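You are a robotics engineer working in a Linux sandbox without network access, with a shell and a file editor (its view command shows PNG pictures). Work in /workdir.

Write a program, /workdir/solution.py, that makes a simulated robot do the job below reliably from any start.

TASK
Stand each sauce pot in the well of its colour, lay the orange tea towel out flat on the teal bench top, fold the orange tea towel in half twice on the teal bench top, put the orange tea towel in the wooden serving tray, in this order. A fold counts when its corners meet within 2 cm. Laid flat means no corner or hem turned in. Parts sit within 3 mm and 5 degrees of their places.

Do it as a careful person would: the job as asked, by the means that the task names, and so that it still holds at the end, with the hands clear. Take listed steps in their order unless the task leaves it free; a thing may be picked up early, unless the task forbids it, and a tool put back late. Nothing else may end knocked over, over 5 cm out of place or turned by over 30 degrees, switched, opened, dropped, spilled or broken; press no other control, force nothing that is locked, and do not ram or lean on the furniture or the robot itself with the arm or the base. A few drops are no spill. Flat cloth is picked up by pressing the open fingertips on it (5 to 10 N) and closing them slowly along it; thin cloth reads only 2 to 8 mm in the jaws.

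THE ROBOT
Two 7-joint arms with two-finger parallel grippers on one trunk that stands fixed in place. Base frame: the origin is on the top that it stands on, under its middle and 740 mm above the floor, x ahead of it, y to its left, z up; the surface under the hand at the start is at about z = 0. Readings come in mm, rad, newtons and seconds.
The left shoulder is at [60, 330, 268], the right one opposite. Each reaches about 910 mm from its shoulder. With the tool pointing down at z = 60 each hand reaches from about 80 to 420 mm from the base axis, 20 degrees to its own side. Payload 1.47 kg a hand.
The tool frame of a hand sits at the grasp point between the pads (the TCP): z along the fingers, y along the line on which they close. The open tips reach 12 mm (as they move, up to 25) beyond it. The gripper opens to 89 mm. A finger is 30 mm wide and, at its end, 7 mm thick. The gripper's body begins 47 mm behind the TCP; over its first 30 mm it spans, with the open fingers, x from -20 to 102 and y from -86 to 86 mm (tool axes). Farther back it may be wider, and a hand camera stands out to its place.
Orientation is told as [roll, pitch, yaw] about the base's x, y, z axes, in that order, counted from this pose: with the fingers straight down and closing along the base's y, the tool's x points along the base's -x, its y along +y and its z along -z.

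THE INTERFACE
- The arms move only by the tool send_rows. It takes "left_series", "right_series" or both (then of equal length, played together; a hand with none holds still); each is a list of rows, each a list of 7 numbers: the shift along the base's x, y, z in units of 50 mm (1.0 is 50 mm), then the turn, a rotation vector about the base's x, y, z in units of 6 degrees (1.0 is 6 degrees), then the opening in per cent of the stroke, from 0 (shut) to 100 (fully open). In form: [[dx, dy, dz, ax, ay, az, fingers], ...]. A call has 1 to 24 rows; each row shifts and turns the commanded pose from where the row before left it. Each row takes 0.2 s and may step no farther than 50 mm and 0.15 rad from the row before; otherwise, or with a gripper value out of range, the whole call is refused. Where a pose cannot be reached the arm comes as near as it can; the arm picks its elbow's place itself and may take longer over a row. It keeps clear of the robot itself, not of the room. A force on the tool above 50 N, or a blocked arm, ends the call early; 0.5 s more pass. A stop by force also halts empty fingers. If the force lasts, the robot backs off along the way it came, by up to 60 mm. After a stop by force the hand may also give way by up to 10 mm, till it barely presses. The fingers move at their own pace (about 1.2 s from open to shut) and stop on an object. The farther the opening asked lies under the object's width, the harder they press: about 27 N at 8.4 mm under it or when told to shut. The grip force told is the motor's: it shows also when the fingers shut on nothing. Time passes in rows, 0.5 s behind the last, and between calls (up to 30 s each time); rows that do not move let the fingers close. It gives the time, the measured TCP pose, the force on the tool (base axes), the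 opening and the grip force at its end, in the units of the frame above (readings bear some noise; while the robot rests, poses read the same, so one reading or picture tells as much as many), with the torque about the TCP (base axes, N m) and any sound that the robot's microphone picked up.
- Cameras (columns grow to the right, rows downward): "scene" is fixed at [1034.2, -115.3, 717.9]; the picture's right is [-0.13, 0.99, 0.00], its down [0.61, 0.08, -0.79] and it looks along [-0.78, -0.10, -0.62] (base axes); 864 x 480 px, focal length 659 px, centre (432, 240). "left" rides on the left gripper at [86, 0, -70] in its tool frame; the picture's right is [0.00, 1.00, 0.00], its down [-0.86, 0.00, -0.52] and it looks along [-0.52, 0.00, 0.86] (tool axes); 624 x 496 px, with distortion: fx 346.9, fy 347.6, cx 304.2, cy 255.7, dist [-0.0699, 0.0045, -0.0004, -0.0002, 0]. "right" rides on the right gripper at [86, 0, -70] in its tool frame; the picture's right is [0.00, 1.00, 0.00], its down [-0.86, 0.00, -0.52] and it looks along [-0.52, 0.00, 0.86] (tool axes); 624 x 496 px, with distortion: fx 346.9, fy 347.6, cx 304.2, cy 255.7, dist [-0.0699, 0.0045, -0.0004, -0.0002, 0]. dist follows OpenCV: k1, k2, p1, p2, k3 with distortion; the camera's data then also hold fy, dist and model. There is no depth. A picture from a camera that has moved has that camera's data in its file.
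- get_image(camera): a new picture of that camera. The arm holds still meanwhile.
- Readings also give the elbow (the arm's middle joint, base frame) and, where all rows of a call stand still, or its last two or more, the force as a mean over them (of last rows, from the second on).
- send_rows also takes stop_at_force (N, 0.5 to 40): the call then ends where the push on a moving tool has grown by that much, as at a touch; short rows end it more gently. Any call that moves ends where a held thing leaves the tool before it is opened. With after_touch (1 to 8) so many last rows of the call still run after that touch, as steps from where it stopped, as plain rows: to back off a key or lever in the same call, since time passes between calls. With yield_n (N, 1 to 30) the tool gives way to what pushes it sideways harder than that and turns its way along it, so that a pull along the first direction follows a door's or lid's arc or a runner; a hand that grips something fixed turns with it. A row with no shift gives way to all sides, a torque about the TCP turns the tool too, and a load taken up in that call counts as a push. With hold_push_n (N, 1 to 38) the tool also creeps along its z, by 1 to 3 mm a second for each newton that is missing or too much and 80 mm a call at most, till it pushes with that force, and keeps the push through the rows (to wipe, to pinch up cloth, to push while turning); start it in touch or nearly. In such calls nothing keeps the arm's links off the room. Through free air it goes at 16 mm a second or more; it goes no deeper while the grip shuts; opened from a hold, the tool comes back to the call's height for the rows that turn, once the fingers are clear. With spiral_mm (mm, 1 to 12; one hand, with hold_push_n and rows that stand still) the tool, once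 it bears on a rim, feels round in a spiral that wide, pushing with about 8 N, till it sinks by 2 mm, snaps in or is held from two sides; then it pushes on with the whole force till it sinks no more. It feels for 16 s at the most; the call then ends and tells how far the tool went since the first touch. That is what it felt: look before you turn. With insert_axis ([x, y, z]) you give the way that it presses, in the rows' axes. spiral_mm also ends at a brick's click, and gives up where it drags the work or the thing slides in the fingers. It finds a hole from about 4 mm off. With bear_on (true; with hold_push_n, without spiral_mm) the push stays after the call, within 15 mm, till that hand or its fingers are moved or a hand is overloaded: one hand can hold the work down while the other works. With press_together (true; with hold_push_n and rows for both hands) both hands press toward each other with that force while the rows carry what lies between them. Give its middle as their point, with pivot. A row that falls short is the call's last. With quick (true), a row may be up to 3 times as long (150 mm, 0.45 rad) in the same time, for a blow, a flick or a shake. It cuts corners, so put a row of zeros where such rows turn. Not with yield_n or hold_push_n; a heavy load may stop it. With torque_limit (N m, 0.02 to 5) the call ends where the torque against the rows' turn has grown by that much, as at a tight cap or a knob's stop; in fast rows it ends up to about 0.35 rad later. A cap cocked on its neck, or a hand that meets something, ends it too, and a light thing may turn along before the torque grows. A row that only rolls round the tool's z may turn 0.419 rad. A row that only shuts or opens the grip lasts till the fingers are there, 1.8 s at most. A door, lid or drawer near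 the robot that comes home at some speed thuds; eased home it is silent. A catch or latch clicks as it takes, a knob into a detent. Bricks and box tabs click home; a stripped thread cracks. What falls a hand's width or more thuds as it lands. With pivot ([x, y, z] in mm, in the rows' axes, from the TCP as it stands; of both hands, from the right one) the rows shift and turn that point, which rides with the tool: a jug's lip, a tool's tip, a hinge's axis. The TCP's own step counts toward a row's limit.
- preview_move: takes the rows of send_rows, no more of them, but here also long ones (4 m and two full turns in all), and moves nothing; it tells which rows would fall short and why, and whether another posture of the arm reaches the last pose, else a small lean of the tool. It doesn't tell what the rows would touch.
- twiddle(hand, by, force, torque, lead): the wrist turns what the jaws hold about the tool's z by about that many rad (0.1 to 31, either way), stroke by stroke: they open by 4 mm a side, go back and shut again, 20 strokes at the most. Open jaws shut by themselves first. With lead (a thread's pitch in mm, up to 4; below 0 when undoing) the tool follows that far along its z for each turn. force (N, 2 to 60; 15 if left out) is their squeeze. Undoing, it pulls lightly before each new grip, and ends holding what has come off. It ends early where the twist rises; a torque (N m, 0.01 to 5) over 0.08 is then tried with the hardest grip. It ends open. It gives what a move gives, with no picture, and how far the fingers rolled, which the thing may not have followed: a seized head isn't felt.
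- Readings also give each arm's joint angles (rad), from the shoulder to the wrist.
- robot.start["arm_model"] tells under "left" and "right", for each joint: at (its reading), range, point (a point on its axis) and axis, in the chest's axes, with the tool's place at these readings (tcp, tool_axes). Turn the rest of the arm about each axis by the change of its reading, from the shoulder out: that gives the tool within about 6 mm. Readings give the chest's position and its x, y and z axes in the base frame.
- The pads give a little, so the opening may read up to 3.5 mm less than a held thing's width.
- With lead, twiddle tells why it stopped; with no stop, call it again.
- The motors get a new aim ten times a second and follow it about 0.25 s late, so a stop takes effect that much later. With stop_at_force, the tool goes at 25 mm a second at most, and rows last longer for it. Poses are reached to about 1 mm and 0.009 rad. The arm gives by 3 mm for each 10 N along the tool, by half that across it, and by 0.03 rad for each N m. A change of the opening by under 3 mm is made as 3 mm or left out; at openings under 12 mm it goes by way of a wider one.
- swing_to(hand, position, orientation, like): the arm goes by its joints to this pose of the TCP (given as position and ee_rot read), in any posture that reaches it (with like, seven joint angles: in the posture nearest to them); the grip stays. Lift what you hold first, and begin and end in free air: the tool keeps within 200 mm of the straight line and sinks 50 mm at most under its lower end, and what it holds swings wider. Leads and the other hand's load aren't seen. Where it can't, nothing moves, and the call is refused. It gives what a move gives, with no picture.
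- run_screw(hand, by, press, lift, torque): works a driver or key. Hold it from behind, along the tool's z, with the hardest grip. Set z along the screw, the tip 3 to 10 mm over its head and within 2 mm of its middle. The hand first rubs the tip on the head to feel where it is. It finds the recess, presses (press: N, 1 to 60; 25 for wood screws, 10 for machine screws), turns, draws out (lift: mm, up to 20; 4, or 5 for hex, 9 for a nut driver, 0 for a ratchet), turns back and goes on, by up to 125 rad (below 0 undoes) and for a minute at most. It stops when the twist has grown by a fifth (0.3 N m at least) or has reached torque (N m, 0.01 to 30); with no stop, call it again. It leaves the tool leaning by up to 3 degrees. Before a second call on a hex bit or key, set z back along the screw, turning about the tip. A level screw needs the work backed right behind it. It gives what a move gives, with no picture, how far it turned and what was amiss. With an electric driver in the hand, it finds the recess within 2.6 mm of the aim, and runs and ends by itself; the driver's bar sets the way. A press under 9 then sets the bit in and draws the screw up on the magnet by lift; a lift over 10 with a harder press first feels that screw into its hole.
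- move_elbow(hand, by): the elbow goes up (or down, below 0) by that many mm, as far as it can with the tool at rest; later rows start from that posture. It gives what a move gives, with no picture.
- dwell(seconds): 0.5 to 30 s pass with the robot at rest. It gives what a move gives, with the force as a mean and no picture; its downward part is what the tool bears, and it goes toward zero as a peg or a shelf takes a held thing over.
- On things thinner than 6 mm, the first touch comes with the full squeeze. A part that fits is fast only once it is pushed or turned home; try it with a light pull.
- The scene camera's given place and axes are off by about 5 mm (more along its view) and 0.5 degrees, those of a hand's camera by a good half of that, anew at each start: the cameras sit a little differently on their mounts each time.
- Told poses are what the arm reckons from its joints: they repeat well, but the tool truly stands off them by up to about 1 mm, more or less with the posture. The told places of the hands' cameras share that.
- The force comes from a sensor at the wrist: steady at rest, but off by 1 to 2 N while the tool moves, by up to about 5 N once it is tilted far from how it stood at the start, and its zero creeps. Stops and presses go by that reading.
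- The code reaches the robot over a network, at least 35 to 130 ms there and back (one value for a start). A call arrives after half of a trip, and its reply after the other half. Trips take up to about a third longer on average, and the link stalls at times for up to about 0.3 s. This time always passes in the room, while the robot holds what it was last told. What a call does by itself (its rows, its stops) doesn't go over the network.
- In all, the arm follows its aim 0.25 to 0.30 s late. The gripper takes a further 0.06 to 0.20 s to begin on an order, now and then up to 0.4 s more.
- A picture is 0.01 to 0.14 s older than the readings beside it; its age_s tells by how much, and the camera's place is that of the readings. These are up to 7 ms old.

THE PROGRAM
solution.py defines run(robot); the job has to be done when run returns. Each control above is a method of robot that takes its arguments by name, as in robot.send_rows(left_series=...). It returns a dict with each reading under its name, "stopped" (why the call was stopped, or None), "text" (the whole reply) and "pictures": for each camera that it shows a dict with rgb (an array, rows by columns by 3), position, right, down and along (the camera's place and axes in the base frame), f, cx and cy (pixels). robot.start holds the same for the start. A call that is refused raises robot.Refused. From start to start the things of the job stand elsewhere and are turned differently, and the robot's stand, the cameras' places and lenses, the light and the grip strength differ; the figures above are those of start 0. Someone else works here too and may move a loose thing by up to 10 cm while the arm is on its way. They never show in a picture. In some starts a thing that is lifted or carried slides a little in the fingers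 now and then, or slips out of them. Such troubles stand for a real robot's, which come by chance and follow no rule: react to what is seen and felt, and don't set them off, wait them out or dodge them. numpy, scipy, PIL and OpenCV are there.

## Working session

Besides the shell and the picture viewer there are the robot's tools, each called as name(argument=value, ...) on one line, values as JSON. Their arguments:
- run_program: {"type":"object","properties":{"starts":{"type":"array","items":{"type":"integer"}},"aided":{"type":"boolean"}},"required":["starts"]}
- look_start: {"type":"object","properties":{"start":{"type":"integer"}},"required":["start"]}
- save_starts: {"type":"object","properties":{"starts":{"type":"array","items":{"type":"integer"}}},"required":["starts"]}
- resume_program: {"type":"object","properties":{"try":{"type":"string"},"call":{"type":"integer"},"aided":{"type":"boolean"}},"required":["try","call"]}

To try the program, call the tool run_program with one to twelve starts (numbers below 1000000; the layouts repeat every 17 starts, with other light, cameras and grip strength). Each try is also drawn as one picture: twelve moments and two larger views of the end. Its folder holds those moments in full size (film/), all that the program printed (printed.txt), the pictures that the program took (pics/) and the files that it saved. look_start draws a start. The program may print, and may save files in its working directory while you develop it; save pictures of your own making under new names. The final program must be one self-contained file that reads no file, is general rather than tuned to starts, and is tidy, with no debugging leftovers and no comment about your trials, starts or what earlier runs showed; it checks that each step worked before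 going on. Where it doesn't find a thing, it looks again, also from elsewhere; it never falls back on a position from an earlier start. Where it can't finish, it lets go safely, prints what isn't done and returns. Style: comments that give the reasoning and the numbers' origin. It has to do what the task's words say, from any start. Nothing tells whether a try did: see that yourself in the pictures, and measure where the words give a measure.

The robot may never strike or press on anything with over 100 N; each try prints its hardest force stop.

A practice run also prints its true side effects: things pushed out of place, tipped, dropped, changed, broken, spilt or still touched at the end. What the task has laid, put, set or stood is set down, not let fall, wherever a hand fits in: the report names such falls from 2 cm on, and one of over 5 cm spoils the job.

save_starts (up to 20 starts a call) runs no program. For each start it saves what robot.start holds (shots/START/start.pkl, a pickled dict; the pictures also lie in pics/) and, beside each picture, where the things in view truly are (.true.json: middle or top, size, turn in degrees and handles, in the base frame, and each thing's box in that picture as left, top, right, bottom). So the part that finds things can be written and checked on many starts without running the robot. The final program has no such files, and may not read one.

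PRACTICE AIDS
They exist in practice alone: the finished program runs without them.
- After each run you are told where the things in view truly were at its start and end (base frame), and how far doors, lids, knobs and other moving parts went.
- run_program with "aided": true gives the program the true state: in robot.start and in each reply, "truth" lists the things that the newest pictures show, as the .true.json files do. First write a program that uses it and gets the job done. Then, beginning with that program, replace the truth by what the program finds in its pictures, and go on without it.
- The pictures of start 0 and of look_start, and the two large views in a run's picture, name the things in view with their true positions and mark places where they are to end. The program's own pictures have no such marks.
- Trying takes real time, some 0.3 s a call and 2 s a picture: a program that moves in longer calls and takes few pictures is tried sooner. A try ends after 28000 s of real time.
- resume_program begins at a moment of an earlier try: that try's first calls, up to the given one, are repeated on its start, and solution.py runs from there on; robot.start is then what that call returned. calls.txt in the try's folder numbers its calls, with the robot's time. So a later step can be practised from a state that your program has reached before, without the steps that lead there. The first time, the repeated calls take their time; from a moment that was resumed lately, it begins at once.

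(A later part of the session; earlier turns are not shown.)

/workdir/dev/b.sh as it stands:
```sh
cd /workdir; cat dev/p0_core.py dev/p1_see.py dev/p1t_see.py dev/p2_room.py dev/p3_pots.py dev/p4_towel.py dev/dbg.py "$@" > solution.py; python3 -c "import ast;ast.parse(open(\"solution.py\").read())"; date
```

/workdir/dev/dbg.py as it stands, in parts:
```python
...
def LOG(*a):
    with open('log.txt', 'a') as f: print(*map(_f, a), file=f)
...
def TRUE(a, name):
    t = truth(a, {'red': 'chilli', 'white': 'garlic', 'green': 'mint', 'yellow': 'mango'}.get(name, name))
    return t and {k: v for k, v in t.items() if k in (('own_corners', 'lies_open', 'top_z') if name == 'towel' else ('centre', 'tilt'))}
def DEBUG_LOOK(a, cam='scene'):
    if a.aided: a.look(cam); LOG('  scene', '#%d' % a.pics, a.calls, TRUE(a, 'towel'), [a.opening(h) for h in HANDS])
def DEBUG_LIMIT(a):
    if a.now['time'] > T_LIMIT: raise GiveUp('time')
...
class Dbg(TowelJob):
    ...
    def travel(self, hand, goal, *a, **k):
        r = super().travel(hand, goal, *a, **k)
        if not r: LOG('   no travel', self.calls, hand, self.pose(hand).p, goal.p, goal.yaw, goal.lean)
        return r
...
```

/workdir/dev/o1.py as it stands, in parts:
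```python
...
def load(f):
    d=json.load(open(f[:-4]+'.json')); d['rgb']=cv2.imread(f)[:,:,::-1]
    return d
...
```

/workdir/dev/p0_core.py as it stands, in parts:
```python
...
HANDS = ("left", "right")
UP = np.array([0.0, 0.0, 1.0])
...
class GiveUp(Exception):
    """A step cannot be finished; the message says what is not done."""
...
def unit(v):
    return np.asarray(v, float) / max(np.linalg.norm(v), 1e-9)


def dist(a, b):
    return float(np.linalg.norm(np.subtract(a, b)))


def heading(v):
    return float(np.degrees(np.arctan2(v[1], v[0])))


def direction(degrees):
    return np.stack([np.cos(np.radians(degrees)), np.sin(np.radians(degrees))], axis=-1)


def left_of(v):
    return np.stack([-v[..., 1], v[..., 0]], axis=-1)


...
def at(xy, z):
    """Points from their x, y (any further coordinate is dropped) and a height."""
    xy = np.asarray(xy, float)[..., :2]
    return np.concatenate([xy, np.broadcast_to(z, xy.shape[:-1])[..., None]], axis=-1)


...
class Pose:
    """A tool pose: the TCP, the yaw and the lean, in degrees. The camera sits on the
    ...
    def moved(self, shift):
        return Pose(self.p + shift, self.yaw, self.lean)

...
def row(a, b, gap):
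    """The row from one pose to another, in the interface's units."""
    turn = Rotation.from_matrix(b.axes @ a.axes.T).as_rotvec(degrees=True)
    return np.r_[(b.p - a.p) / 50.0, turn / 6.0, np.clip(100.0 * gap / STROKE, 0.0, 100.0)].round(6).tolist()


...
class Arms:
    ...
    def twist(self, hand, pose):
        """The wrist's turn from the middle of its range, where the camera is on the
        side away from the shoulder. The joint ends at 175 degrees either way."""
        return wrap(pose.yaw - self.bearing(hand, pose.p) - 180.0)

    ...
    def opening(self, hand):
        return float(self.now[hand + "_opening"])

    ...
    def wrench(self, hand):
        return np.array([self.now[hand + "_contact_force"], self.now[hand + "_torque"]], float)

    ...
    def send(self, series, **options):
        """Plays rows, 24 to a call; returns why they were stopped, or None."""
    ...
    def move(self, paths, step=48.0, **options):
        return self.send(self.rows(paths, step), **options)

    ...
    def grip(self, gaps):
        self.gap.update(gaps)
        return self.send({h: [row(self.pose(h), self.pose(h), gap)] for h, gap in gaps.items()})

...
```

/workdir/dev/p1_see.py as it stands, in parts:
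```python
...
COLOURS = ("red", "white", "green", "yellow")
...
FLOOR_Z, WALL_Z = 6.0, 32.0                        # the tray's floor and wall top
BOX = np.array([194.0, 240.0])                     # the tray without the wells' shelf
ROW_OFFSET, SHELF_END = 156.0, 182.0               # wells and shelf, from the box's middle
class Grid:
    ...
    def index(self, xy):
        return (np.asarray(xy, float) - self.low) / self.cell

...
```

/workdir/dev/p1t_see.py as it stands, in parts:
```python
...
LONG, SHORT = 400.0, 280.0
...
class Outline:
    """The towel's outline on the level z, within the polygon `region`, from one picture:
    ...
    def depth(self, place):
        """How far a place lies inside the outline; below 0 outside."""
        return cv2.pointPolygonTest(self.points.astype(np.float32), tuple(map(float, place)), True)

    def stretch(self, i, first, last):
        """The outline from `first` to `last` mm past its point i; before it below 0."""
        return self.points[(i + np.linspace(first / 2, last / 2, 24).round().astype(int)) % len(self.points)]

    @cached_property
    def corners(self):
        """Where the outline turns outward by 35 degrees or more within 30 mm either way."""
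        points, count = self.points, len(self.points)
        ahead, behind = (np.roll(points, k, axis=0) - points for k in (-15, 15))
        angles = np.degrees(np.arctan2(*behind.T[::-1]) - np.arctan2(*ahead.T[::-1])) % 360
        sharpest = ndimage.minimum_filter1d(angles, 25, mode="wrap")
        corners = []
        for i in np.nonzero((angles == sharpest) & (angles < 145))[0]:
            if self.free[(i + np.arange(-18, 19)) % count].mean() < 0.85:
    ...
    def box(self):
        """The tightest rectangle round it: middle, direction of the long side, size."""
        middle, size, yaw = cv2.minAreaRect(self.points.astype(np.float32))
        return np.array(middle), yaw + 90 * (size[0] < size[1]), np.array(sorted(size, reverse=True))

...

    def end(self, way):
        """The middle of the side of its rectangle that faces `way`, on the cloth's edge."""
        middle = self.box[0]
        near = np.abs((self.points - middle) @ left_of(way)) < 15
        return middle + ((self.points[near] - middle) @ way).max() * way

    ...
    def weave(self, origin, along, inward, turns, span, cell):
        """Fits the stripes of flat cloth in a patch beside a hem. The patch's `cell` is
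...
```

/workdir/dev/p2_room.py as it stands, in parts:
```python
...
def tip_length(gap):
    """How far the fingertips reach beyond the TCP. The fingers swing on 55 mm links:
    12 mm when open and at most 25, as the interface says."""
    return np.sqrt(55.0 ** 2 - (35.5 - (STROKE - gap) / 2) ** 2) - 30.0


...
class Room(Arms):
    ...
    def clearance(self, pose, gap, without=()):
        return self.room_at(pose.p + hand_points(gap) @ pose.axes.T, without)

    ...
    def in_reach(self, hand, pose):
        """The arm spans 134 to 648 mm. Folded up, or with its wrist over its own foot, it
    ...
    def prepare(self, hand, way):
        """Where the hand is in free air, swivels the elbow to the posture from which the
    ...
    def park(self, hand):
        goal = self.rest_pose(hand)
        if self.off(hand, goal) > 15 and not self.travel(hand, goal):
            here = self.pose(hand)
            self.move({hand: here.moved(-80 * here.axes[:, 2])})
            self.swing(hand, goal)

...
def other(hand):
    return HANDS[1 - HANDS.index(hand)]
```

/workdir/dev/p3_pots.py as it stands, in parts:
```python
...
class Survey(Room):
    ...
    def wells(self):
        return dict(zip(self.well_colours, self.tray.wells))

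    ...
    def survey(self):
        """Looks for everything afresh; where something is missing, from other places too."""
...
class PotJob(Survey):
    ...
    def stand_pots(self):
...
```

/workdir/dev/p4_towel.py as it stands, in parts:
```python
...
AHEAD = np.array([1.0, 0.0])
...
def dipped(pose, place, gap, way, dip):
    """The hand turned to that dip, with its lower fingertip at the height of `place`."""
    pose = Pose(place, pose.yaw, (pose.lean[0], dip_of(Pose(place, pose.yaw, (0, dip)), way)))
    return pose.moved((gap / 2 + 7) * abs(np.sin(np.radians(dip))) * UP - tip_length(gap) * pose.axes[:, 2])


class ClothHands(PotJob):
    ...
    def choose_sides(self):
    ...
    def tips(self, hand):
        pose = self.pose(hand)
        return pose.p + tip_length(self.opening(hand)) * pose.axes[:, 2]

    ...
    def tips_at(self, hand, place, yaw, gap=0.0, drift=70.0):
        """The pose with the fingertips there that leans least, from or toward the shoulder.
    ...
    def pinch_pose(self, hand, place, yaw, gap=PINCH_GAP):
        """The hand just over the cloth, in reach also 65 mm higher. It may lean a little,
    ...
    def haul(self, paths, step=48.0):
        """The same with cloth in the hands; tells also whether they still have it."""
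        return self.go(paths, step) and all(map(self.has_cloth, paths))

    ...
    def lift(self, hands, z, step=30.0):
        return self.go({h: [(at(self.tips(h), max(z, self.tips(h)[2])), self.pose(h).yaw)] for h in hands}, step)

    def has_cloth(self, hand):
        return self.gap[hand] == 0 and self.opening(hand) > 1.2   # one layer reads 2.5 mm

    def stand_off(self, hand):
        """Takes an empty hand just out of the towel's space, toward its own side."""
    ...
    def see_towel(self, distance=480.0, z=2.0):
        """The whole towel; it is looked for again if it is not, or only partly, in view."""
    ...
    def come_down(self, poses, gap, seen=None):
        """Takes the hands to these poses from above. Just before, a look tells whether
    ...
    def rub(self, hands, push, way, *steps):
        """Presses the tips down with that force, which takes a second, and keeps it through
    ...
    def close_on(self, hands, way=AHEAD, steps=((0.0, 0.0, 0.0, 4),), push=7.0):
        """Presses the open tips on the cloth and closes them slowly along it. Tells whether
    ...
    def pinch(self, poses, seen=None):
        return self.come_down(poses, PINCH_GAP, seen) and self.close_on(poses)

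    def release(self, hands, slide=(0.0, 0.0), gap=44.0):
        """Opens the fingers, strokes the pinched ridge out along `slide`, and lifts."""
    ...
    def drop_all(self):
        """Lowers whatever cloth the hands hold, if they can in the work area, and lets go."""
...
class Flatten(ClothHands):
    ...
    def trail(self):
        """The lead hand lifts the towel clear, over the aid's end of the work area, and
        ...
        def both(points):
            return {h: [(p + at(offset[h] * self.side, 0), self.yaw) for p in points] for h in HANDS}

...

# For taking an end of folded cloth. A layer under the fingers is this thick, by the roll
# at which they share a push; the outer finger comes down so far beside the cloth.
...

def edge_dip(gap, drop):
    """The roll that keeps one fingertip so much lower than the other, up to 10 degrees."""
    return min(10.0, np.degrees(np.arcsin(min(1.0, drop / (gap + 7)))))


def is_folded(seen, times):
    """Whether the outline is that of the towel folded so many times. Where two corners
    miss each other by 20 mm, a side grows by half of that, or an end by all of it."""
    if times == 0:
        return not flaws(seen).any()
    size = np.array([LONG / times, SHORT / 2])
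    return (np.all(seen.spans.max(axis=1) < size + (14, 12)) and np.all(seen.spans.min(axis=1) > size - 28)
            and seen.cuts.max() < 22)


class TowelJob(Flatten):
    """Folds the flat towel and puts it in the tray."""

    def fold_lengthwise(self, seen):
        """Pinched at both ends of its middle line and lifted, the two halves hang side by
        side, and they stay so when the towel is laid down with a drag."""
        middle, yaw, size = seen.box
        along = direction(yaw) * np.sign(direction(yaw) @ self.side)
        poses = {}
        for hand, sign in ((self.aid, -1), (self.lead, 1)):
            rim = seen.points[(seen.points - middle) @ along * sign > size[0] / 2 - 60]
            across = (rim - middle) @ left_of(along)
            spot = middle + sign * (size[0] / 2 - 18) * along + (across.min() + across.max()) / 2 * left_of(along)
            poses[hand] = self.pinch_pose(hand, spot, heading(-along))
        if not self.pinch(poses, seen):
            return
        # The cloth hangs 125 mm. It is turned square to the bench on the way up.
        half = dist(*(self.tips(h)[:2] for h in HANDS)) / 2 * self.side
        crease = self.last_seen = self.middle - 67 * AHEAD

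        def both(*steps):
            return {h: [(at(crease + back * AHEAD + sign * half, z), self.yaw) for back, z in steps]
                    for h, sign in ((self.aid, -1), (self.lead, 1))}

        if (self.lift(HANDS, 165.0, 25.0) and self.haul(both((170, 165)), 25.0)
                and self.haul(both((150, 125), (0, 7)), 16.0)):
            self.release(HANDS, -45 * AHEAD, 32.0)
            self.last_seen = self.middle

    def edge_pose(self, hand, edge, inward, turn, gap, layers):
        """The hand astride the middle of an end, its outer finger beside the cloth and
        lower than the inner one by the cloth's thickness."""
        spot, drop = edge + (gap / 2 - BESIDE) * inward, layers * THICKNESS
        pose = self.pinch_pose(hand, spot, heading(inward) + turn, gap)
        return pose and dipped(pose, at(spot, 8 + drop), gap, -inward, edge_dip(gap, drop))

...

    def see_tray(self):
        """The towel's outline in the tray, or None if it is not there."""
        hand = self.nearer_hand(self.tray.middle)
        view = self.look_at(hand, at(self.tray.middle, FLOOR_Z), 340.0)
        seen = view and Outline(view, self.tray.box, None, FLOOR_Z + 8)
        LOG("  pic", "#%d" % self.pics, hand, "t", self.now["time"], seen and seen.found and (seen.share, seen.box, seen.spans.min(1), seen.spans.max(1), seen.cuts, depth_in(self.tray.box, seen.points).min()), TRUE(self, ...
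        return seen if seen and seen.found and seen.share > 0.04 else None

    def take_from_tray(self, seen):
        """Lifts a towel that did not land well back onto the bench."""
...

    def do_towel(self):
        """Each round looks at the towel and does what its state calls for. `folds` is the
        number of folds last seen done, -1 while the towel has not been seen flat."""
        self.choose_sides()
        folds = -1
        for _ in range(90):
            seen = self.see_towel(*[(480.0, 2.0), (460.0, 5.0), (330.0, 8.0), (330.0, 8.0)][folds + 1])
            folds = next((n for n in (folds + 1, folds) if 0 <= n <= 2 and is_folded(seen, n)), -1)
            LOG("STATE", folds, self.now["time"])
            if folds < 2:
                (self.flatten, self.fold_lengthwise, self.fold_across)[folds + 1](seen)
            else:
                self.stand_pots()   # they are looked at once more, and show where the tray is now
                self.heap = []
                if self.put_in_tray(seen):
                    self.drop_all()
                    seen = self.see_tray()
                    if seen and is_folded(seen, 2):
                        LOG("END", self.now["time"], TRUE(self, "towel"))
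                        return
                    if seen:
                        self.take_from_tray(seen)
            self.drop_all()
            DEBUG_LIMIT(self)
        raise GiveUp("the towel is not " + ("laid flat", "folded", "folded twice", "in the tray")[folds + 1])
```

```bash
cd /workdir; python3 - <<'EOF'
s=open('dev/p4_towel.py').read()
a=s.index('# For taking an end of folded cloth.'); b=s.index('def edge_dip')
s=s[:a]+'''# For taking an end of the strip. Its two layers hold a finger so far off the bench, by the
# roll at which both fingers share a push; the outer one comes down so far beside them.
EDGE_PUSH, EDGE_GAP, TWO_LAYERS, BESIDE = 18.0, 54.0, 1.5, 5.0

# The last crease is a springy loop 20 mm high. A hand that leans by 45 degrees gets one finger
# under it; at 57 its knuckle meets the bench. The hems then hang so far under the fingertips.
CREASE_LEAN, CREASE_GAP, HANG = 45.0, 32.0, 192.0

# The fingertips' run and height that lay it from there. The hems fan out, and the front one
# is tucked under unless they are first drawn along the bench, just touching, till all trail.
TRAILING = ((-330, HANG + 23), (-310, HANG - 10), (-220, HANG - 18), (-160, 140), (-90, 85), (-40, 45), (0, 11))


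'''+s[b:]
s=s.replace('''def is_folded(seen, times):''','''def crease_pose(edge, inward, turn, depth, z=1.5):
    """The hand leaning over a crease, the middle between its tips `depth` mm inside it."""
    return dipped(Pose(np.zeros(3), heading(inward) + turn), at(edge + depth * inward, z), CREASE_GAP, -inward, CREASE_LEAN)


def is_folded(seen, times):''')
a=s.index('    def edge_pose(self'); b=s.index('    def see_tray(self)')
s=s[:a]+'''    def edge_pose(self, hand, edge, inward, turn):
        """The hand astride the middle of an end, its outer finger beside the cloth and
        lower than the inner one by the cloth's thickness."""
        spot = edge + (EDGE_GAP / 2 - BESIDE) * inward
        pose = self.pinch_pose(hand, spot, heading(inward) + turn, EDGE_GAP)
        return pose and dipped(pose, at(spot, 8 + TWO_LAYERS), EDGE_GAP, -inward, edge_dip(EDGE_GAP, TWO_LAYERS))

    def pinch_edge(self, hand, inward):
        """The hand slides as it closes, so that the inner finger pins both layers while the
        outer one sweeps them up. The lower layer slips away unless both fingers press hard,
        and they share the push only within half a millimetre of roll. So the hand closes in
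        steps, and each time the torque tells how to roll for a little more on the inner one."""
        here, gap, drop = self.pose(hand), EDGE_GAP, TWO_LAYERS
        self.send({hand: [row(here, here, gap)] * 2})
        free = self.wrench(hand)

        def stance():
            return dipped(here, at((EDGE_GAP - gap) / 2 * inward, 0), gap, -inward, edge_dip(gap, drop))

        last = stance()
        stopped = self.send({hand: [row(last, last, gap)] * 7}, hold_push_n=EDGE_PUSH)
        trace = []
        for attempt in range(16):
            force, torque = self.wrench(hand) - free
            moment = 1000 * torque[:2] @ left_of(inward) + tip_length(gap) * force[:2] @ inward
            excess = np.clip(moment / max(force[2], 3.0) / (gap / 2 + 3.5), -1.3, 1.3) + 0.15
            trace.append('%.0f/%.2f:%.2f(%.0f)' % (self.opening(hand), drop, excess, force[2]))
            if stopped or gap < 16:
                break
            drop = max(0.0, drop - 0.35 * excess)
            gap -= 5.0 * (gap < EDGE_GAP or abs(excess) < 0.4 or attempt > 6)
            self.gap[hand], rows, last = gap, [row(last, stance(), gap)], stance()
            stopped = self.send({hand: rows + [row(last, last, gap)] * 3}, hold_push_n=EDGE_PUSH)
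        LOG("  balance", " ".join(trace))
        return self.close_on([hand], -inward, [(-gap / 2, 0.0, edge_dip(gap, drop), 3)], push=EDGE_PUSH)

    def fold_across(self, seen):
        """Takes the lead's end of the strip over to the other end, on a flat arc. The held part
        stands up in the fingers; they let go of it, and the rear one strokes it out."""
        way = seen.axis(-self.side)
        edge, far, held = seen.end(-way), seen.end(way), EDGE_GAP - BESIDE
        start, end = edge + held * way, far - (held + 5) * way
        radius = dist(start, end) / 2
        arc = [at(start + radius * (1 - x) * way, 10 + 0.75 * radius * z) for x, z in direction(np.arange(20.0, 181.0, 20.0))]
        plans = []
        for hand, turn in itertools.product(HANDS, (90, -90)):
            take = self.edge_pose(hand, edge, way, turn)
            poses = [take and self.tips_at(hand, p, take.yaw, drift=10.0) for p in arc + [at(far + 20 * way, 10)]]
            if all(p and self.clearance(p, 44.0) > 8 for p in poses):
                cost = np.mean([np.linalg.norm(p.lean) + abs(self.twist(hand, p)) / 20 for p in poses]) + np.linalg.norm(take.lean)
                plans.append((cost, hand, take, poses[:-1]))
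        LOG("FOLD", [(p[0], p[1], p[2].yaw) for p in plans], edge, far, self.now["time"])
        if not plans:
            return self.start_afresh(seen)
        _, hand, take, poses = min(plans, key=lambda p: p[0])
        self.stand_off(other(hand))
        if not (self.come_down({hand: take}, EDGE_GAP, seen) and self.pinch_edge(hand, way)) or self.move({hand: poses}, 25.0):
            return False
        DEBUG_LOOK(self, hand)
        self.last_seen, self.open_end = far - LONG / 4 * way, way
        here, gap = self.pose(hand), 44.0
        place, self.gap[hand] = self.tips(hand)[:2] + gap / 2 * way, gap
        for run, step in ((-2.0, 4.0), (held + 4, 10.0)):
            self.move({hand: dipped(here, at(place + run * way, 9.0), gap, way, -12.0)}, step)
        self.rub([hand], 6.0, way)
        self.release([hand])
        return True

    def take_crease(self, hand, edge, inward, turn, seen):
        """Grips the last crease by its faces, which shifts no layer. All four read up to 7 mm.
        With too shallow a grip the loop slips out, and with too deep a one it lodges crosswise."""
        depth = 16.0
        if not self.come_down({hand: crease_pose(edge, inward, turn, -6.0, 10.0)}, CREASE_GAP, seen):
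            return False
        for step in (3.0, 3.0, 2.0, 2.0):
            self.move({hand: [crease_pose(edge, inward, turn, depth - back) for back in (14, 0)]}, 12.0)
            self.grip({hand: 0.0})
            LOG("  crease", depth, self.opening(hand))
            if 1.2 < self.opening(hand) < 9:
                return True
            depth += step if self.opening(hand) < 9 else -step
            self.grip({hand: CREASE_GAP})
        self.release([hand])
        return False

    def lay_folded(self, seen, landings, turn_over, gap):
        """Lifts the folded towel by its crease and lays it on the easiest of the landings, each
        a list of way points. Tells whether it did. A hand that leans along the crease
        lets the towel hang askew, so that counts threefold."""
        inward = seen.axis(self.open_end)
        edge = seen.end(-inward)
        plans = []
        for hand, turn, points, run in itertools.product(HANDS, (90, -90), landings, (40, -60)):
            take, way = crease_pose(edge, inward, turn, 0.0), unit((points[-1] - points[0])[:2])
            if not all(self.in_reach(hand, p) and self.clearance(p, CREASE_GAP) > 8 for p in (take, take.moved(75 * UP))):
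                continue
            up = [at(edge + 10 * inward, 70), at(edge + run * inward, HANG + 28)]
            poses = [self.tips_at(hand, p, take.yaw, drift=10.0) for p in up]
            poses += [self.tips_at(hand, p, heading(way if turn_over else -way) + turn, drift=10.0) for p in points]
            if all(poses) and self.clearance(poses[-1].moved(15 * UP), gap) > 0:
                twists = [self.twist(hand, p) for p in [take] + poses]
                leans = [3 * abs(p.lean[0]) + abs(p.lean[1]) for p in poses]
                plans.append((np.mean(leans) + (np.ptp(twists) + np.abs(twists).max()) / 30, hand, turn, way, poses))
        LOG("LAY", turn_over, edge, [(p[0], p[1], p[2], p[3]) for p in sorted(plans, key=lambda p: p[0])[:3]], self.now["time"])
        if not plans:
            raise GiveUp("no hand reaches both the folded towel and its place")
        _, hand, turn, way, poses = min(plans, key=lambda p: p[0])
        LOG("  poses", [(p.p, self.twist(hand, p), p.lean) for p in poses[1:3] + poses[-1:]])
        self.park(other(hand))
        if not self.take_crease(hand, edge, inward, turn, seen) or self.move({hand: poses[:2]}, 30.0):
            return False
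        DEBUG_LOOK(self)
        self.load[hand] = np.array(list(itertools.product((-70, 0, 70), (0,), (60, 130, HANG + 15))), float)
        over = self.travel(hand, poses[2], 30.0) and self.has_cloth(hand)
        self.load[hand] = np.zeros((0, 3))
        DEBUG_LOOK(self)
        if over:
            self.prepare(hand, poses[3:])
        if not over or self.move({hand: poses[3:]}, 18.0):
            return False
        # The rear finger stays where it is, and the loop drops behind the other.
        self.gap[hand] = gap
        self.move({hand: poses[-1].moved(at((gap / 2 - 3) * way, 0))}, 4.0)
        self.release([hand])
        self.last_seen, self.open_end = poses[-1].p[:2] - 85 * way, -way
        return True

    def turn_over(self, seen):
        """The pinch has left the upper end curled up, 20 mm off the lower one. Laid on its
        other face, the towel closes that gap by its weight, and its crease faces the tray."""
        end = self.middle - 110 * self.side
        return self.lay_folded(seen, [[at(end - run * self.side, z) for run, z in TRAILING]], True, 40.0)

    def put_in_tray(self, seen):
        """The towel is drawn in low over an end of the tray, which makes its hems trail."""
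        self.stand_pots()   # they are looked at once more, and show where the tray is now
        self.heap = []
        landings = []
        for sign, outside in ((1, BOX[1] / 2 + 35), (-1, SHELF_END + 30)):
            path = ((-outside, HANG + 28), (50 - outside, HANG - 25), (-30, 100), (35, 52), (84, FLOOR_Z + 11))
            landings.append([at(self.tray.middle + sign * run * direction(self.tray.yaw), z) for run, z in path])
        return self.lay_folded(seen, landings, False, 22.0)

'''+s[b:]
a=s.index('    def do_towel(self)')
s=s[:a]+'''    def start_afresh(self, seen):
        """Takes the towel by an end and trails it over the work area."""
        self.lays = []
        return False

    def do_towel(self):
        """Each round does a step and then looks whether the towel is as that step should leave
        it, or else as it was before. If it is neither, the work begins again with laying it flat."""
        self.choose_sides()
        steps = [Step(self.flatten, None, 480.0, 2.0, "laid flat"), Step(self.fold_lengthwise, 0, 480.0, 2.0, "folded"),
                 Step(self.fold_across, 1, 460.0, 5.0, "folded twice"), Step(self.turn_over, 2, 330.0, 8.0, "in the tray"),
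                 Step(self.put_in_tray, 2, 330.0, 8.0, "in the tray")]
        stage, done = 0, True
        for _ in range(120):
            if stage + done == len(steps):
                seen = self.see_tray()
                if seen and is_folded(seen, 2):
                    LOG("END", self.now["time"], TRUE(self, "towel"))
                    return
                if seen:
                    self.take_from_tray(seen)
                stage, done = 0, True
            seen = self.see_towel(*steps[stage + done][2:4])
            stage = next((n for n in (stage + done, stage) if n and is_folded(seen, steps[n].folds)), 0)
            LOG("STATE", stage, self.now["time"], seen.face() if stage else "")
            done = steps[stage].do(seen) or stage == 0
            self.drop_all()
            DEBUG_LIMIT(self)
        raise GiveUp("the towel is not " + steps[stage].aim)
'''
s=s.replace('''class TowelJob(Flatten):
    """Folds the flat towel and puts it in the tray."""
''','''# A step starts from the towel folded so often, seen from that distance with its rim at that height.
Step = namedtuple("Step", "do folds distance z aim")


class TowelJob(Flatten):
    """Folds the flat towel and puts it in the tray."""
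''')
s=s.replace('''        if not self.pinch(poses, seen):
            return
        # The cloth hangs 125''','''        if not self.pinch(poses, seen):
            return False
        # The cloth hangs 125''')
s=s.replace('''        if (self.lift(HANDS, 165.0, 25.0) and self.haul(both((170, 165)), 25.0)
                and self.haul(both((150, 125), (0, 7)), 16.0)):
            self.release(HANDS, -45 * AHEAD, 32.0)
            self.last_seen = self.middle
''','''        if not (self.lift(HANDS, 165.0, 25.0) and self.haul(both((170, 165)), 25.0)
                and self.haul(both((150, 125), (0, 7)), 16.0)):
            return False
        self.release(HANDS, -45 * AHEAD, 32.0)
        self.last_seen = self.middle
        return True
''')
s=s.replace('''        middle, yaw, size = seen.box
        along = direction(yaw) * np.sign(direction(yaw) @ self.side)
        poses = {}''','''        middle, _, size = seen.box
        along, poses = seen.axis(self.side), {}''')
open('dev/p4_towel.py','w').write(s)
s=open('dev/p1t_see.py').read()
s=s.replace('''    def end(self, way):''','''    def axis(self, toward):
        """The direction of its length that points more or less that way."""
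        return direction(self.box[1]) * np.copysign(1.0, direction(self.box[1]) @ toward)

    def end(self, way):''')
s=s.replace('''    @cached_property
    def hems(self):''','''    def face(self):
        """How well the stripes of one flat piece cover its rectangle, counted from a corner."""
        frame, cell = self.frame, [(10, side - 20) for side in self.box[2]]
        return max(self.weave(frame[k], unit(frame[k ^ 1] - frame[k]), unit(frame[3 - k] - frame[k]), (-2, 0, 2), 10, cell)[0]
                   for k in range(4))

    @cached_property
    def hems(self):''')
open('dev/p1t_see.py','w').write(s)
EOF
cat > dev/e8.py <<'EOF'
class Fake:
    def __init__(s, mid, size): s.box = (mid, 90., np.array(size))
    axis = Outline.axis
    def end(s, way): return s.box[0] + way * s.box[2][0] / 2
def run(robot):
    j = Dbg(robot); j.aided = False; j.survey(); j.well_colours = list(COLOURS); j.pots = {c: (w, FLOOR_Z) for c, w in j.wells.items()}
    j.choose_sides(); j.stand_pots = lambda: None; j.come_down = lambda *a: False; j.start_afresh = lambda s: None
    j.fold_across(Fake(j.middle, (396, 140)))
    for f, mid, o in ((j.turn_over, j.middle - 100 * j.side, -j.side), (j.put_in_tray, j.middle - 27 * j.side, j.side)):
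        j.open_end = o
        try: f(Fake(mid, (202, 145)))
        except GiveUp as e: LOG(e)
    os = __import__('os'); os.system("grep -E '^(area|FOLD|LAY|  poses|no hand)' log.txt")
EOF
sh dev/b.sh dev/e8.py; export OMP_NUM_THREADS=1; (M=a python3 dev/mock.py 0 1 2 3 4 5 6 7 8 > /tmp/a.txt 2>&1 & M=b python3 dev/mock.py 9 10 11 12 13 14 15 16 > /tmp/b.txt 2>&1; wait); cat /tmp/a.txt /tmp/b.txt | grep -vE "^(ik|limit)" | cut -c1-210
```

```text
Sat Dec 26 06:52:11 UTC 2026
area 1 [381,-399] 64.2 53.7
FOLD ((2.26 right 180)) [381,-597] [381,-201] 10.4
LAY True [381,-400] ((3.04 right 90 [0.0,1.0]) (3.04 right 90 [0.0,1.0])) 10.4
  poses (([381,-360,244] 5.36 [0.0,0.0]) ([381,-619,239] 42 [0.0,0.0]) ([381,-289,35] -7.26 [0.0,0.0]))
LAY False [381,-271] () 12
no hand reaches both the folded towel and its place
area 1 [366,-244] 23.1 3.6
FOLD ((2.53 right 180)) [366,-442] [366,-46] 10.4
LAY True [366,-245] ((2.96 right 90 [0.0,1.0]) (2.96 right 90 [0.0,1.0])) 10.4
  poses (([366,-205,244] -22.2 [0.0,0.0]) ([366,-464,239] 23.7 [0.0,0.0]) ([366,-134,35] -32.6 [0.0,0.0]))
LAY False [366,-116] () 12
no hand reaches both the folded towel and its place
area 1 [351,-329] 14 0
FOLD ((2.38 right 180)) [351,-527] [351,-131] 10.4
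LAY True [351,-330] ((4.54 right 90 [0.0,1.0]) (4.56 right 90 [0.0,1.0])) 10.4
  poses (([353,-290,244] -7.87 [3.96,0.55]) ([351,-549,239] 36.9 [0.0,0.0]) ([351,-219,35] -20.9 [0.0,0.0]))
LAY False [351,-201] () 12
no hand reaches both the folded towel and its place
area 1 [351,-354] 11.5 0
FOLD ((2.34 right 180)) [351,-552] [351,-156] 10.4
LAY True [351,-355] ((3.21 right 90 [0.0,1.0]) (4.57 right 90 [0.0,1.0])) 10.4
  poses (([351,-415,244] 16.3 [0.0,0.0]) ([351,-574,239] 40 [0.0,0.0]) ([351,-244,35] -16.5 [0.0,0.0]))
LAY False [351,-226] () 12
no hand reaches both the folded towel and its place
area 1 [366,-369] 27.6 18.6
FOLD () [366,-567] [366,-171] 10.4
LAY True [366,-370] ((3.12 right 90 [0.0,1.0]) (3.12 right 90 [0.0,1.0])) 10.4
  poses (([366,-330,244] -0.0375 [0.0,0.0]) ([366,-589,239] 40.2 [0.0,0.0]) ([366,-259,35] -13.1 [0.0,0.0]))
LAY False [366,-241] () 12
no hand reaches both the folded towel and its place
area 1 [346,-292] 24.1 3.6
FOLD ((2.46 right 180)) [346,-490] [346,-94] 10.4
LAY True [346,-293] ((4.44 right 90 [0.0,1.0]) (4.48 right 90 [0.0,1.0])) 10.4
  poses (([348,-353,244] 4.6 [3.99,-0.32]) ([346,-512,239] 32.5 [0.0,0.0]) ([346,-182,35] -27.4 [0.0,0.0]))
LAY False [346,-164] () 12
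no hand reaches both the folded towel and its place
area 1 [351,-329] 14 0
FOLD ((2.38 right 180)) [351,-527] [351,-131] 10.4
LAY True [351,-330] ((4.54 right 90 [0.0,1.0]) (4.56 right 90 [0.0,1.0])) 10.4
  poses (([353,-290,244] -7.85 [3.96,0.55]) ([351,-549,239] 37 [0.0,0.0]) ([351,-219,35] -20.9 [0.0,0.0]))
LAY False [351,-201] () 12
no hand reaches both the folded towel and its place
area 1 [331,-307] 34.5 12
FOLD () [331,-505] [331,-109] 10.4
LAY True [331,-308] ((8.81 right 90 [0.0,1.0]) (8.85 right 90 [0.0,1.0])) 10.4
  poses (([334,-368,244] 7.94 [7.9,-1.1]) ([331,-527,239] 36 [0.0,0.0]) ([331,-197,35] -26.2 [0.0,0.0]))
LAY False [331,-179] () 12
no hand reaches both the folded towel and its place
area 1 [351,-354] 11.5 0
FOLD ((2.34 right 180)) [351,-552] [351,-156] 10.4
LAY True [351,-355] ((3.21 right 90 [0.0,1.0]) (4.57 right 90 [0.0,1.0])) 10.4
  poses (([351,-415,244] 16.3 [0.0,0.0]) ([351,-574,239] 40 [0.0,0.0]) ([351,-244,35] -16.4 [0.0,0.0]))
LAY False [351,-226] () 12
no hand reaches both the folded towel and its place
0 t=12 16 swings 2 rear -113 0; no hand reaches both the folded towel and its place;  [188.7, 494.4, 294.3, 232.8]
1 t=12 16 swings 2 rear -113 0; no hand reaches both the folded towel and its place;  [512.8, 337.8, 245.6, 198.2]
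2 t=12 16 swings 2 rear -113 0; no hand reaches both the folded towel and its place;  [598.7, 442.3, 403.7, 161.4]
3 t=12 16 swings 2 rear -113 0; no hand reaches both the folded towel and its place;  [884.0, 621.2, 474.2, 300.6]
4 t=12 16 swings 2 rear -113 0; no hand reaches both the folded towel and its place;  [575.8, 720.6, 477.3, 818.4]
5 t=12 16 swings 2 rear -113 0; no hand reaches both the folded towel and its place;  [508.2, 306.7, 513.3, 103.9]
6 t=12 16 swings 2 rear -113 0; no hand reaches both the folded towel and its place;  [270.1, 143.5, 285.5, 587.7]
7 t=12 16 swings 2 rear -113 0; no hand reaches both the folded towel and its place;  [190.8, 664.7, 234.7, 445.6]
8 t=12 16 swings 2 rear -113 0; no hand reaches both the folded towel and its place;  [1005.8, 706.2, 471.3, 681.2]
area 1 [366,-244] 23.1 3.6
FOLD ((2.53 right 180)) [366,-442] [366,-46] 10.4
LAY True [366,-245] ((2.97 right 90 [0.0,1.0]) (2.97 right 90 [0.0,1.0])) 10.4
  poses (([366,-205,244] -22.2 [0.0,0.0]) ([366,-464,239] 23.7 [0.0,0.0]) ([366,-134,35] -32.6 [0.0,0.0]))
LAY False [366,-116] () 12
no hand reaches both the folded towel and its place
area 1 [351,-354] 11.5 0
FOLD ((2.34 right 180)) [351,-552] [351,-156] 10.4
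LAY True [351,-355] ((3.22 right 90 [0.0,1.0]) (4.57 right 90 [0.0,1.0])) 10.4
  poses (([351,-415,244] 16.3 [0.0,0.0]) ([351,-574,239] 40 [0.0,0.0]) ([351,-244,35] -16.4 [0.0,0.0]))
LAY False [351,-226] () 12
no hand reaches both the folded towel and its place
area 1 [366,3] 26.1 3.6
FOLD ((3.49 left 180) (3.84 right 180) (7.98 right 0)) [366,-195] [366,201] 10.4
LAY True [366,2] ((2.87 left 90 [0.0,1.0]) (2.87 left 90 [0.0,1.0]) (3.02 right 90 [0.0,1.0])) 13.4
  poses (([366,42,244] 43.3 [0.0,0.0]) ([366,-217,239] 60.8 [0.0,0.0]) ([366,113,35] 35.3 [0.0,0.0]))
LAY False [366,131] () 15.2
no hand reaches both the folded towel and its place
area 1 [314,-259] 36.8 5.8
FOLD ((3.85 right 180)) [314,-457] [314,-61] 10.4
LAY True [314,-260] ((14.4 right 90 [0.0,1.0]) (15.7 right 90 [0.0,1.0])) 10.4
  poses (([317,-219,244] -23.4 [7.3,3.2]) ([315,-480,239] 30.4 [3.45,-2.02]) ([314,-149,35] -35.5 [0.0,0.0]))
LAY False [314,-131] () 12
no hand reaches both the folded towel and its place
area 1 [314,-326] 22.2 2.18
FOLD ((4.11 right 180)) [314,-524] [314,-128] 10.4
LAY True [314,-327] ((13.2 right 90 [0.0,1.0]) (13.3 right 90 [0.0,1.0])) 10.4
  poses (([319,-286,244] -9.6 [11.8,2.0]) ([314,-546,239] 40.4 [0.0,0.0]) ([314,-216,35] -24.2 [0.0,0.0]))
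LAY False [314,-198] () 12
no hand reaches both the folded towel and its place
area 1 [351,-354] 11.5 0
FOLD ((2.34 right 180)) [351,-552] [351,-156] 10.4
LAY True [351,-355] ((3.21 right 90 [0.0,1.0]) (4.57 right 90 [0.0,1.0])) 10.4
  poses (([351,-415,244] 16.3 [0.0,0.0]) ([351,-574,239] 40 [0.0,0.0]) ([351,-244,35] -16.5 [0.0,0.0]))
LAY False [351,-226] () 12
no hand reaches both the folded towel and its place
area 1 [351,-329] 14 0
FOLD ((2.38 right 180)) [351,-527] [351,-131] 10.4
LAY True [351,-330] ((4.54 right 90 [0.0,1.0]) (4.56 right 90 [0.0,1.0])) 10.4
  poses (([353,-290,244] -7.82 [3.96,0.54]) ([351,-549,239] 37 [0.0,0.0]) ([351,-219,35] -20.9 [0.0,0.0]))
LAY False [351,-201] () 12
no hand reaches both the folded towel and its place
area 1 [351,-329] 14 0
FOLD ((2.38 right 180)) [351,-527] [351,-131] 10.4
LAY True [351,-330] ((4.54 right 90 [0.0,1.0]) (4.56 right 90 [0.0,1.0])) 10.4
  poses (([353,-290,244] -7.83 [3.96,0.54]) ([351,-549,239] 37 [0.0,0.0]) ([351,-219,35] -20.9 [0.0,0.0]))
LAY False [351,-201] () 12
no hand reaches both the folded towel and its place
9 t=12 16 swings 2 rear -113 0; no hand reaches both the folded towel and its place;  [462.8, 324.0, 218.1, 269.1]
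10 t=12 16 swings 2 rear -113 0; no hand reaches both the folded towel and its place;  [750.3, 519.4, 735.3, 741.9]
11 t=15 18 swings 2 rear -113 0; no hand reaches both the folded towel and its place;  [468.9, 486.2, 376.9, 311.4]
12 t=12 16 swings 2 rear -113 0; no hand reaches both the folded towel and its place;  [576.2, 384.6, 355.8, 628.7]
13 t=12 16 swings 2 rear -113 0; no hand reaches both the folded towel and its place;  [601.4, 669.2, 399.3, 267.4]
14 t=12 16 swings 2 rear -113 0; no hand reaches both the folded towel and its place;  [714.4, 400.8, 426.9, 849.3]
15 t=12 16 swings 2 rear -113 0; no hand reaches both the folded towel and its place;  [798.9, 613.8, 688.5, 468.6]
16 t=12 16 swings 2 rear -113 0; no hand reaches both the folded towel and its place;  [590.6, 371.9, 375.3, 204.9]
```

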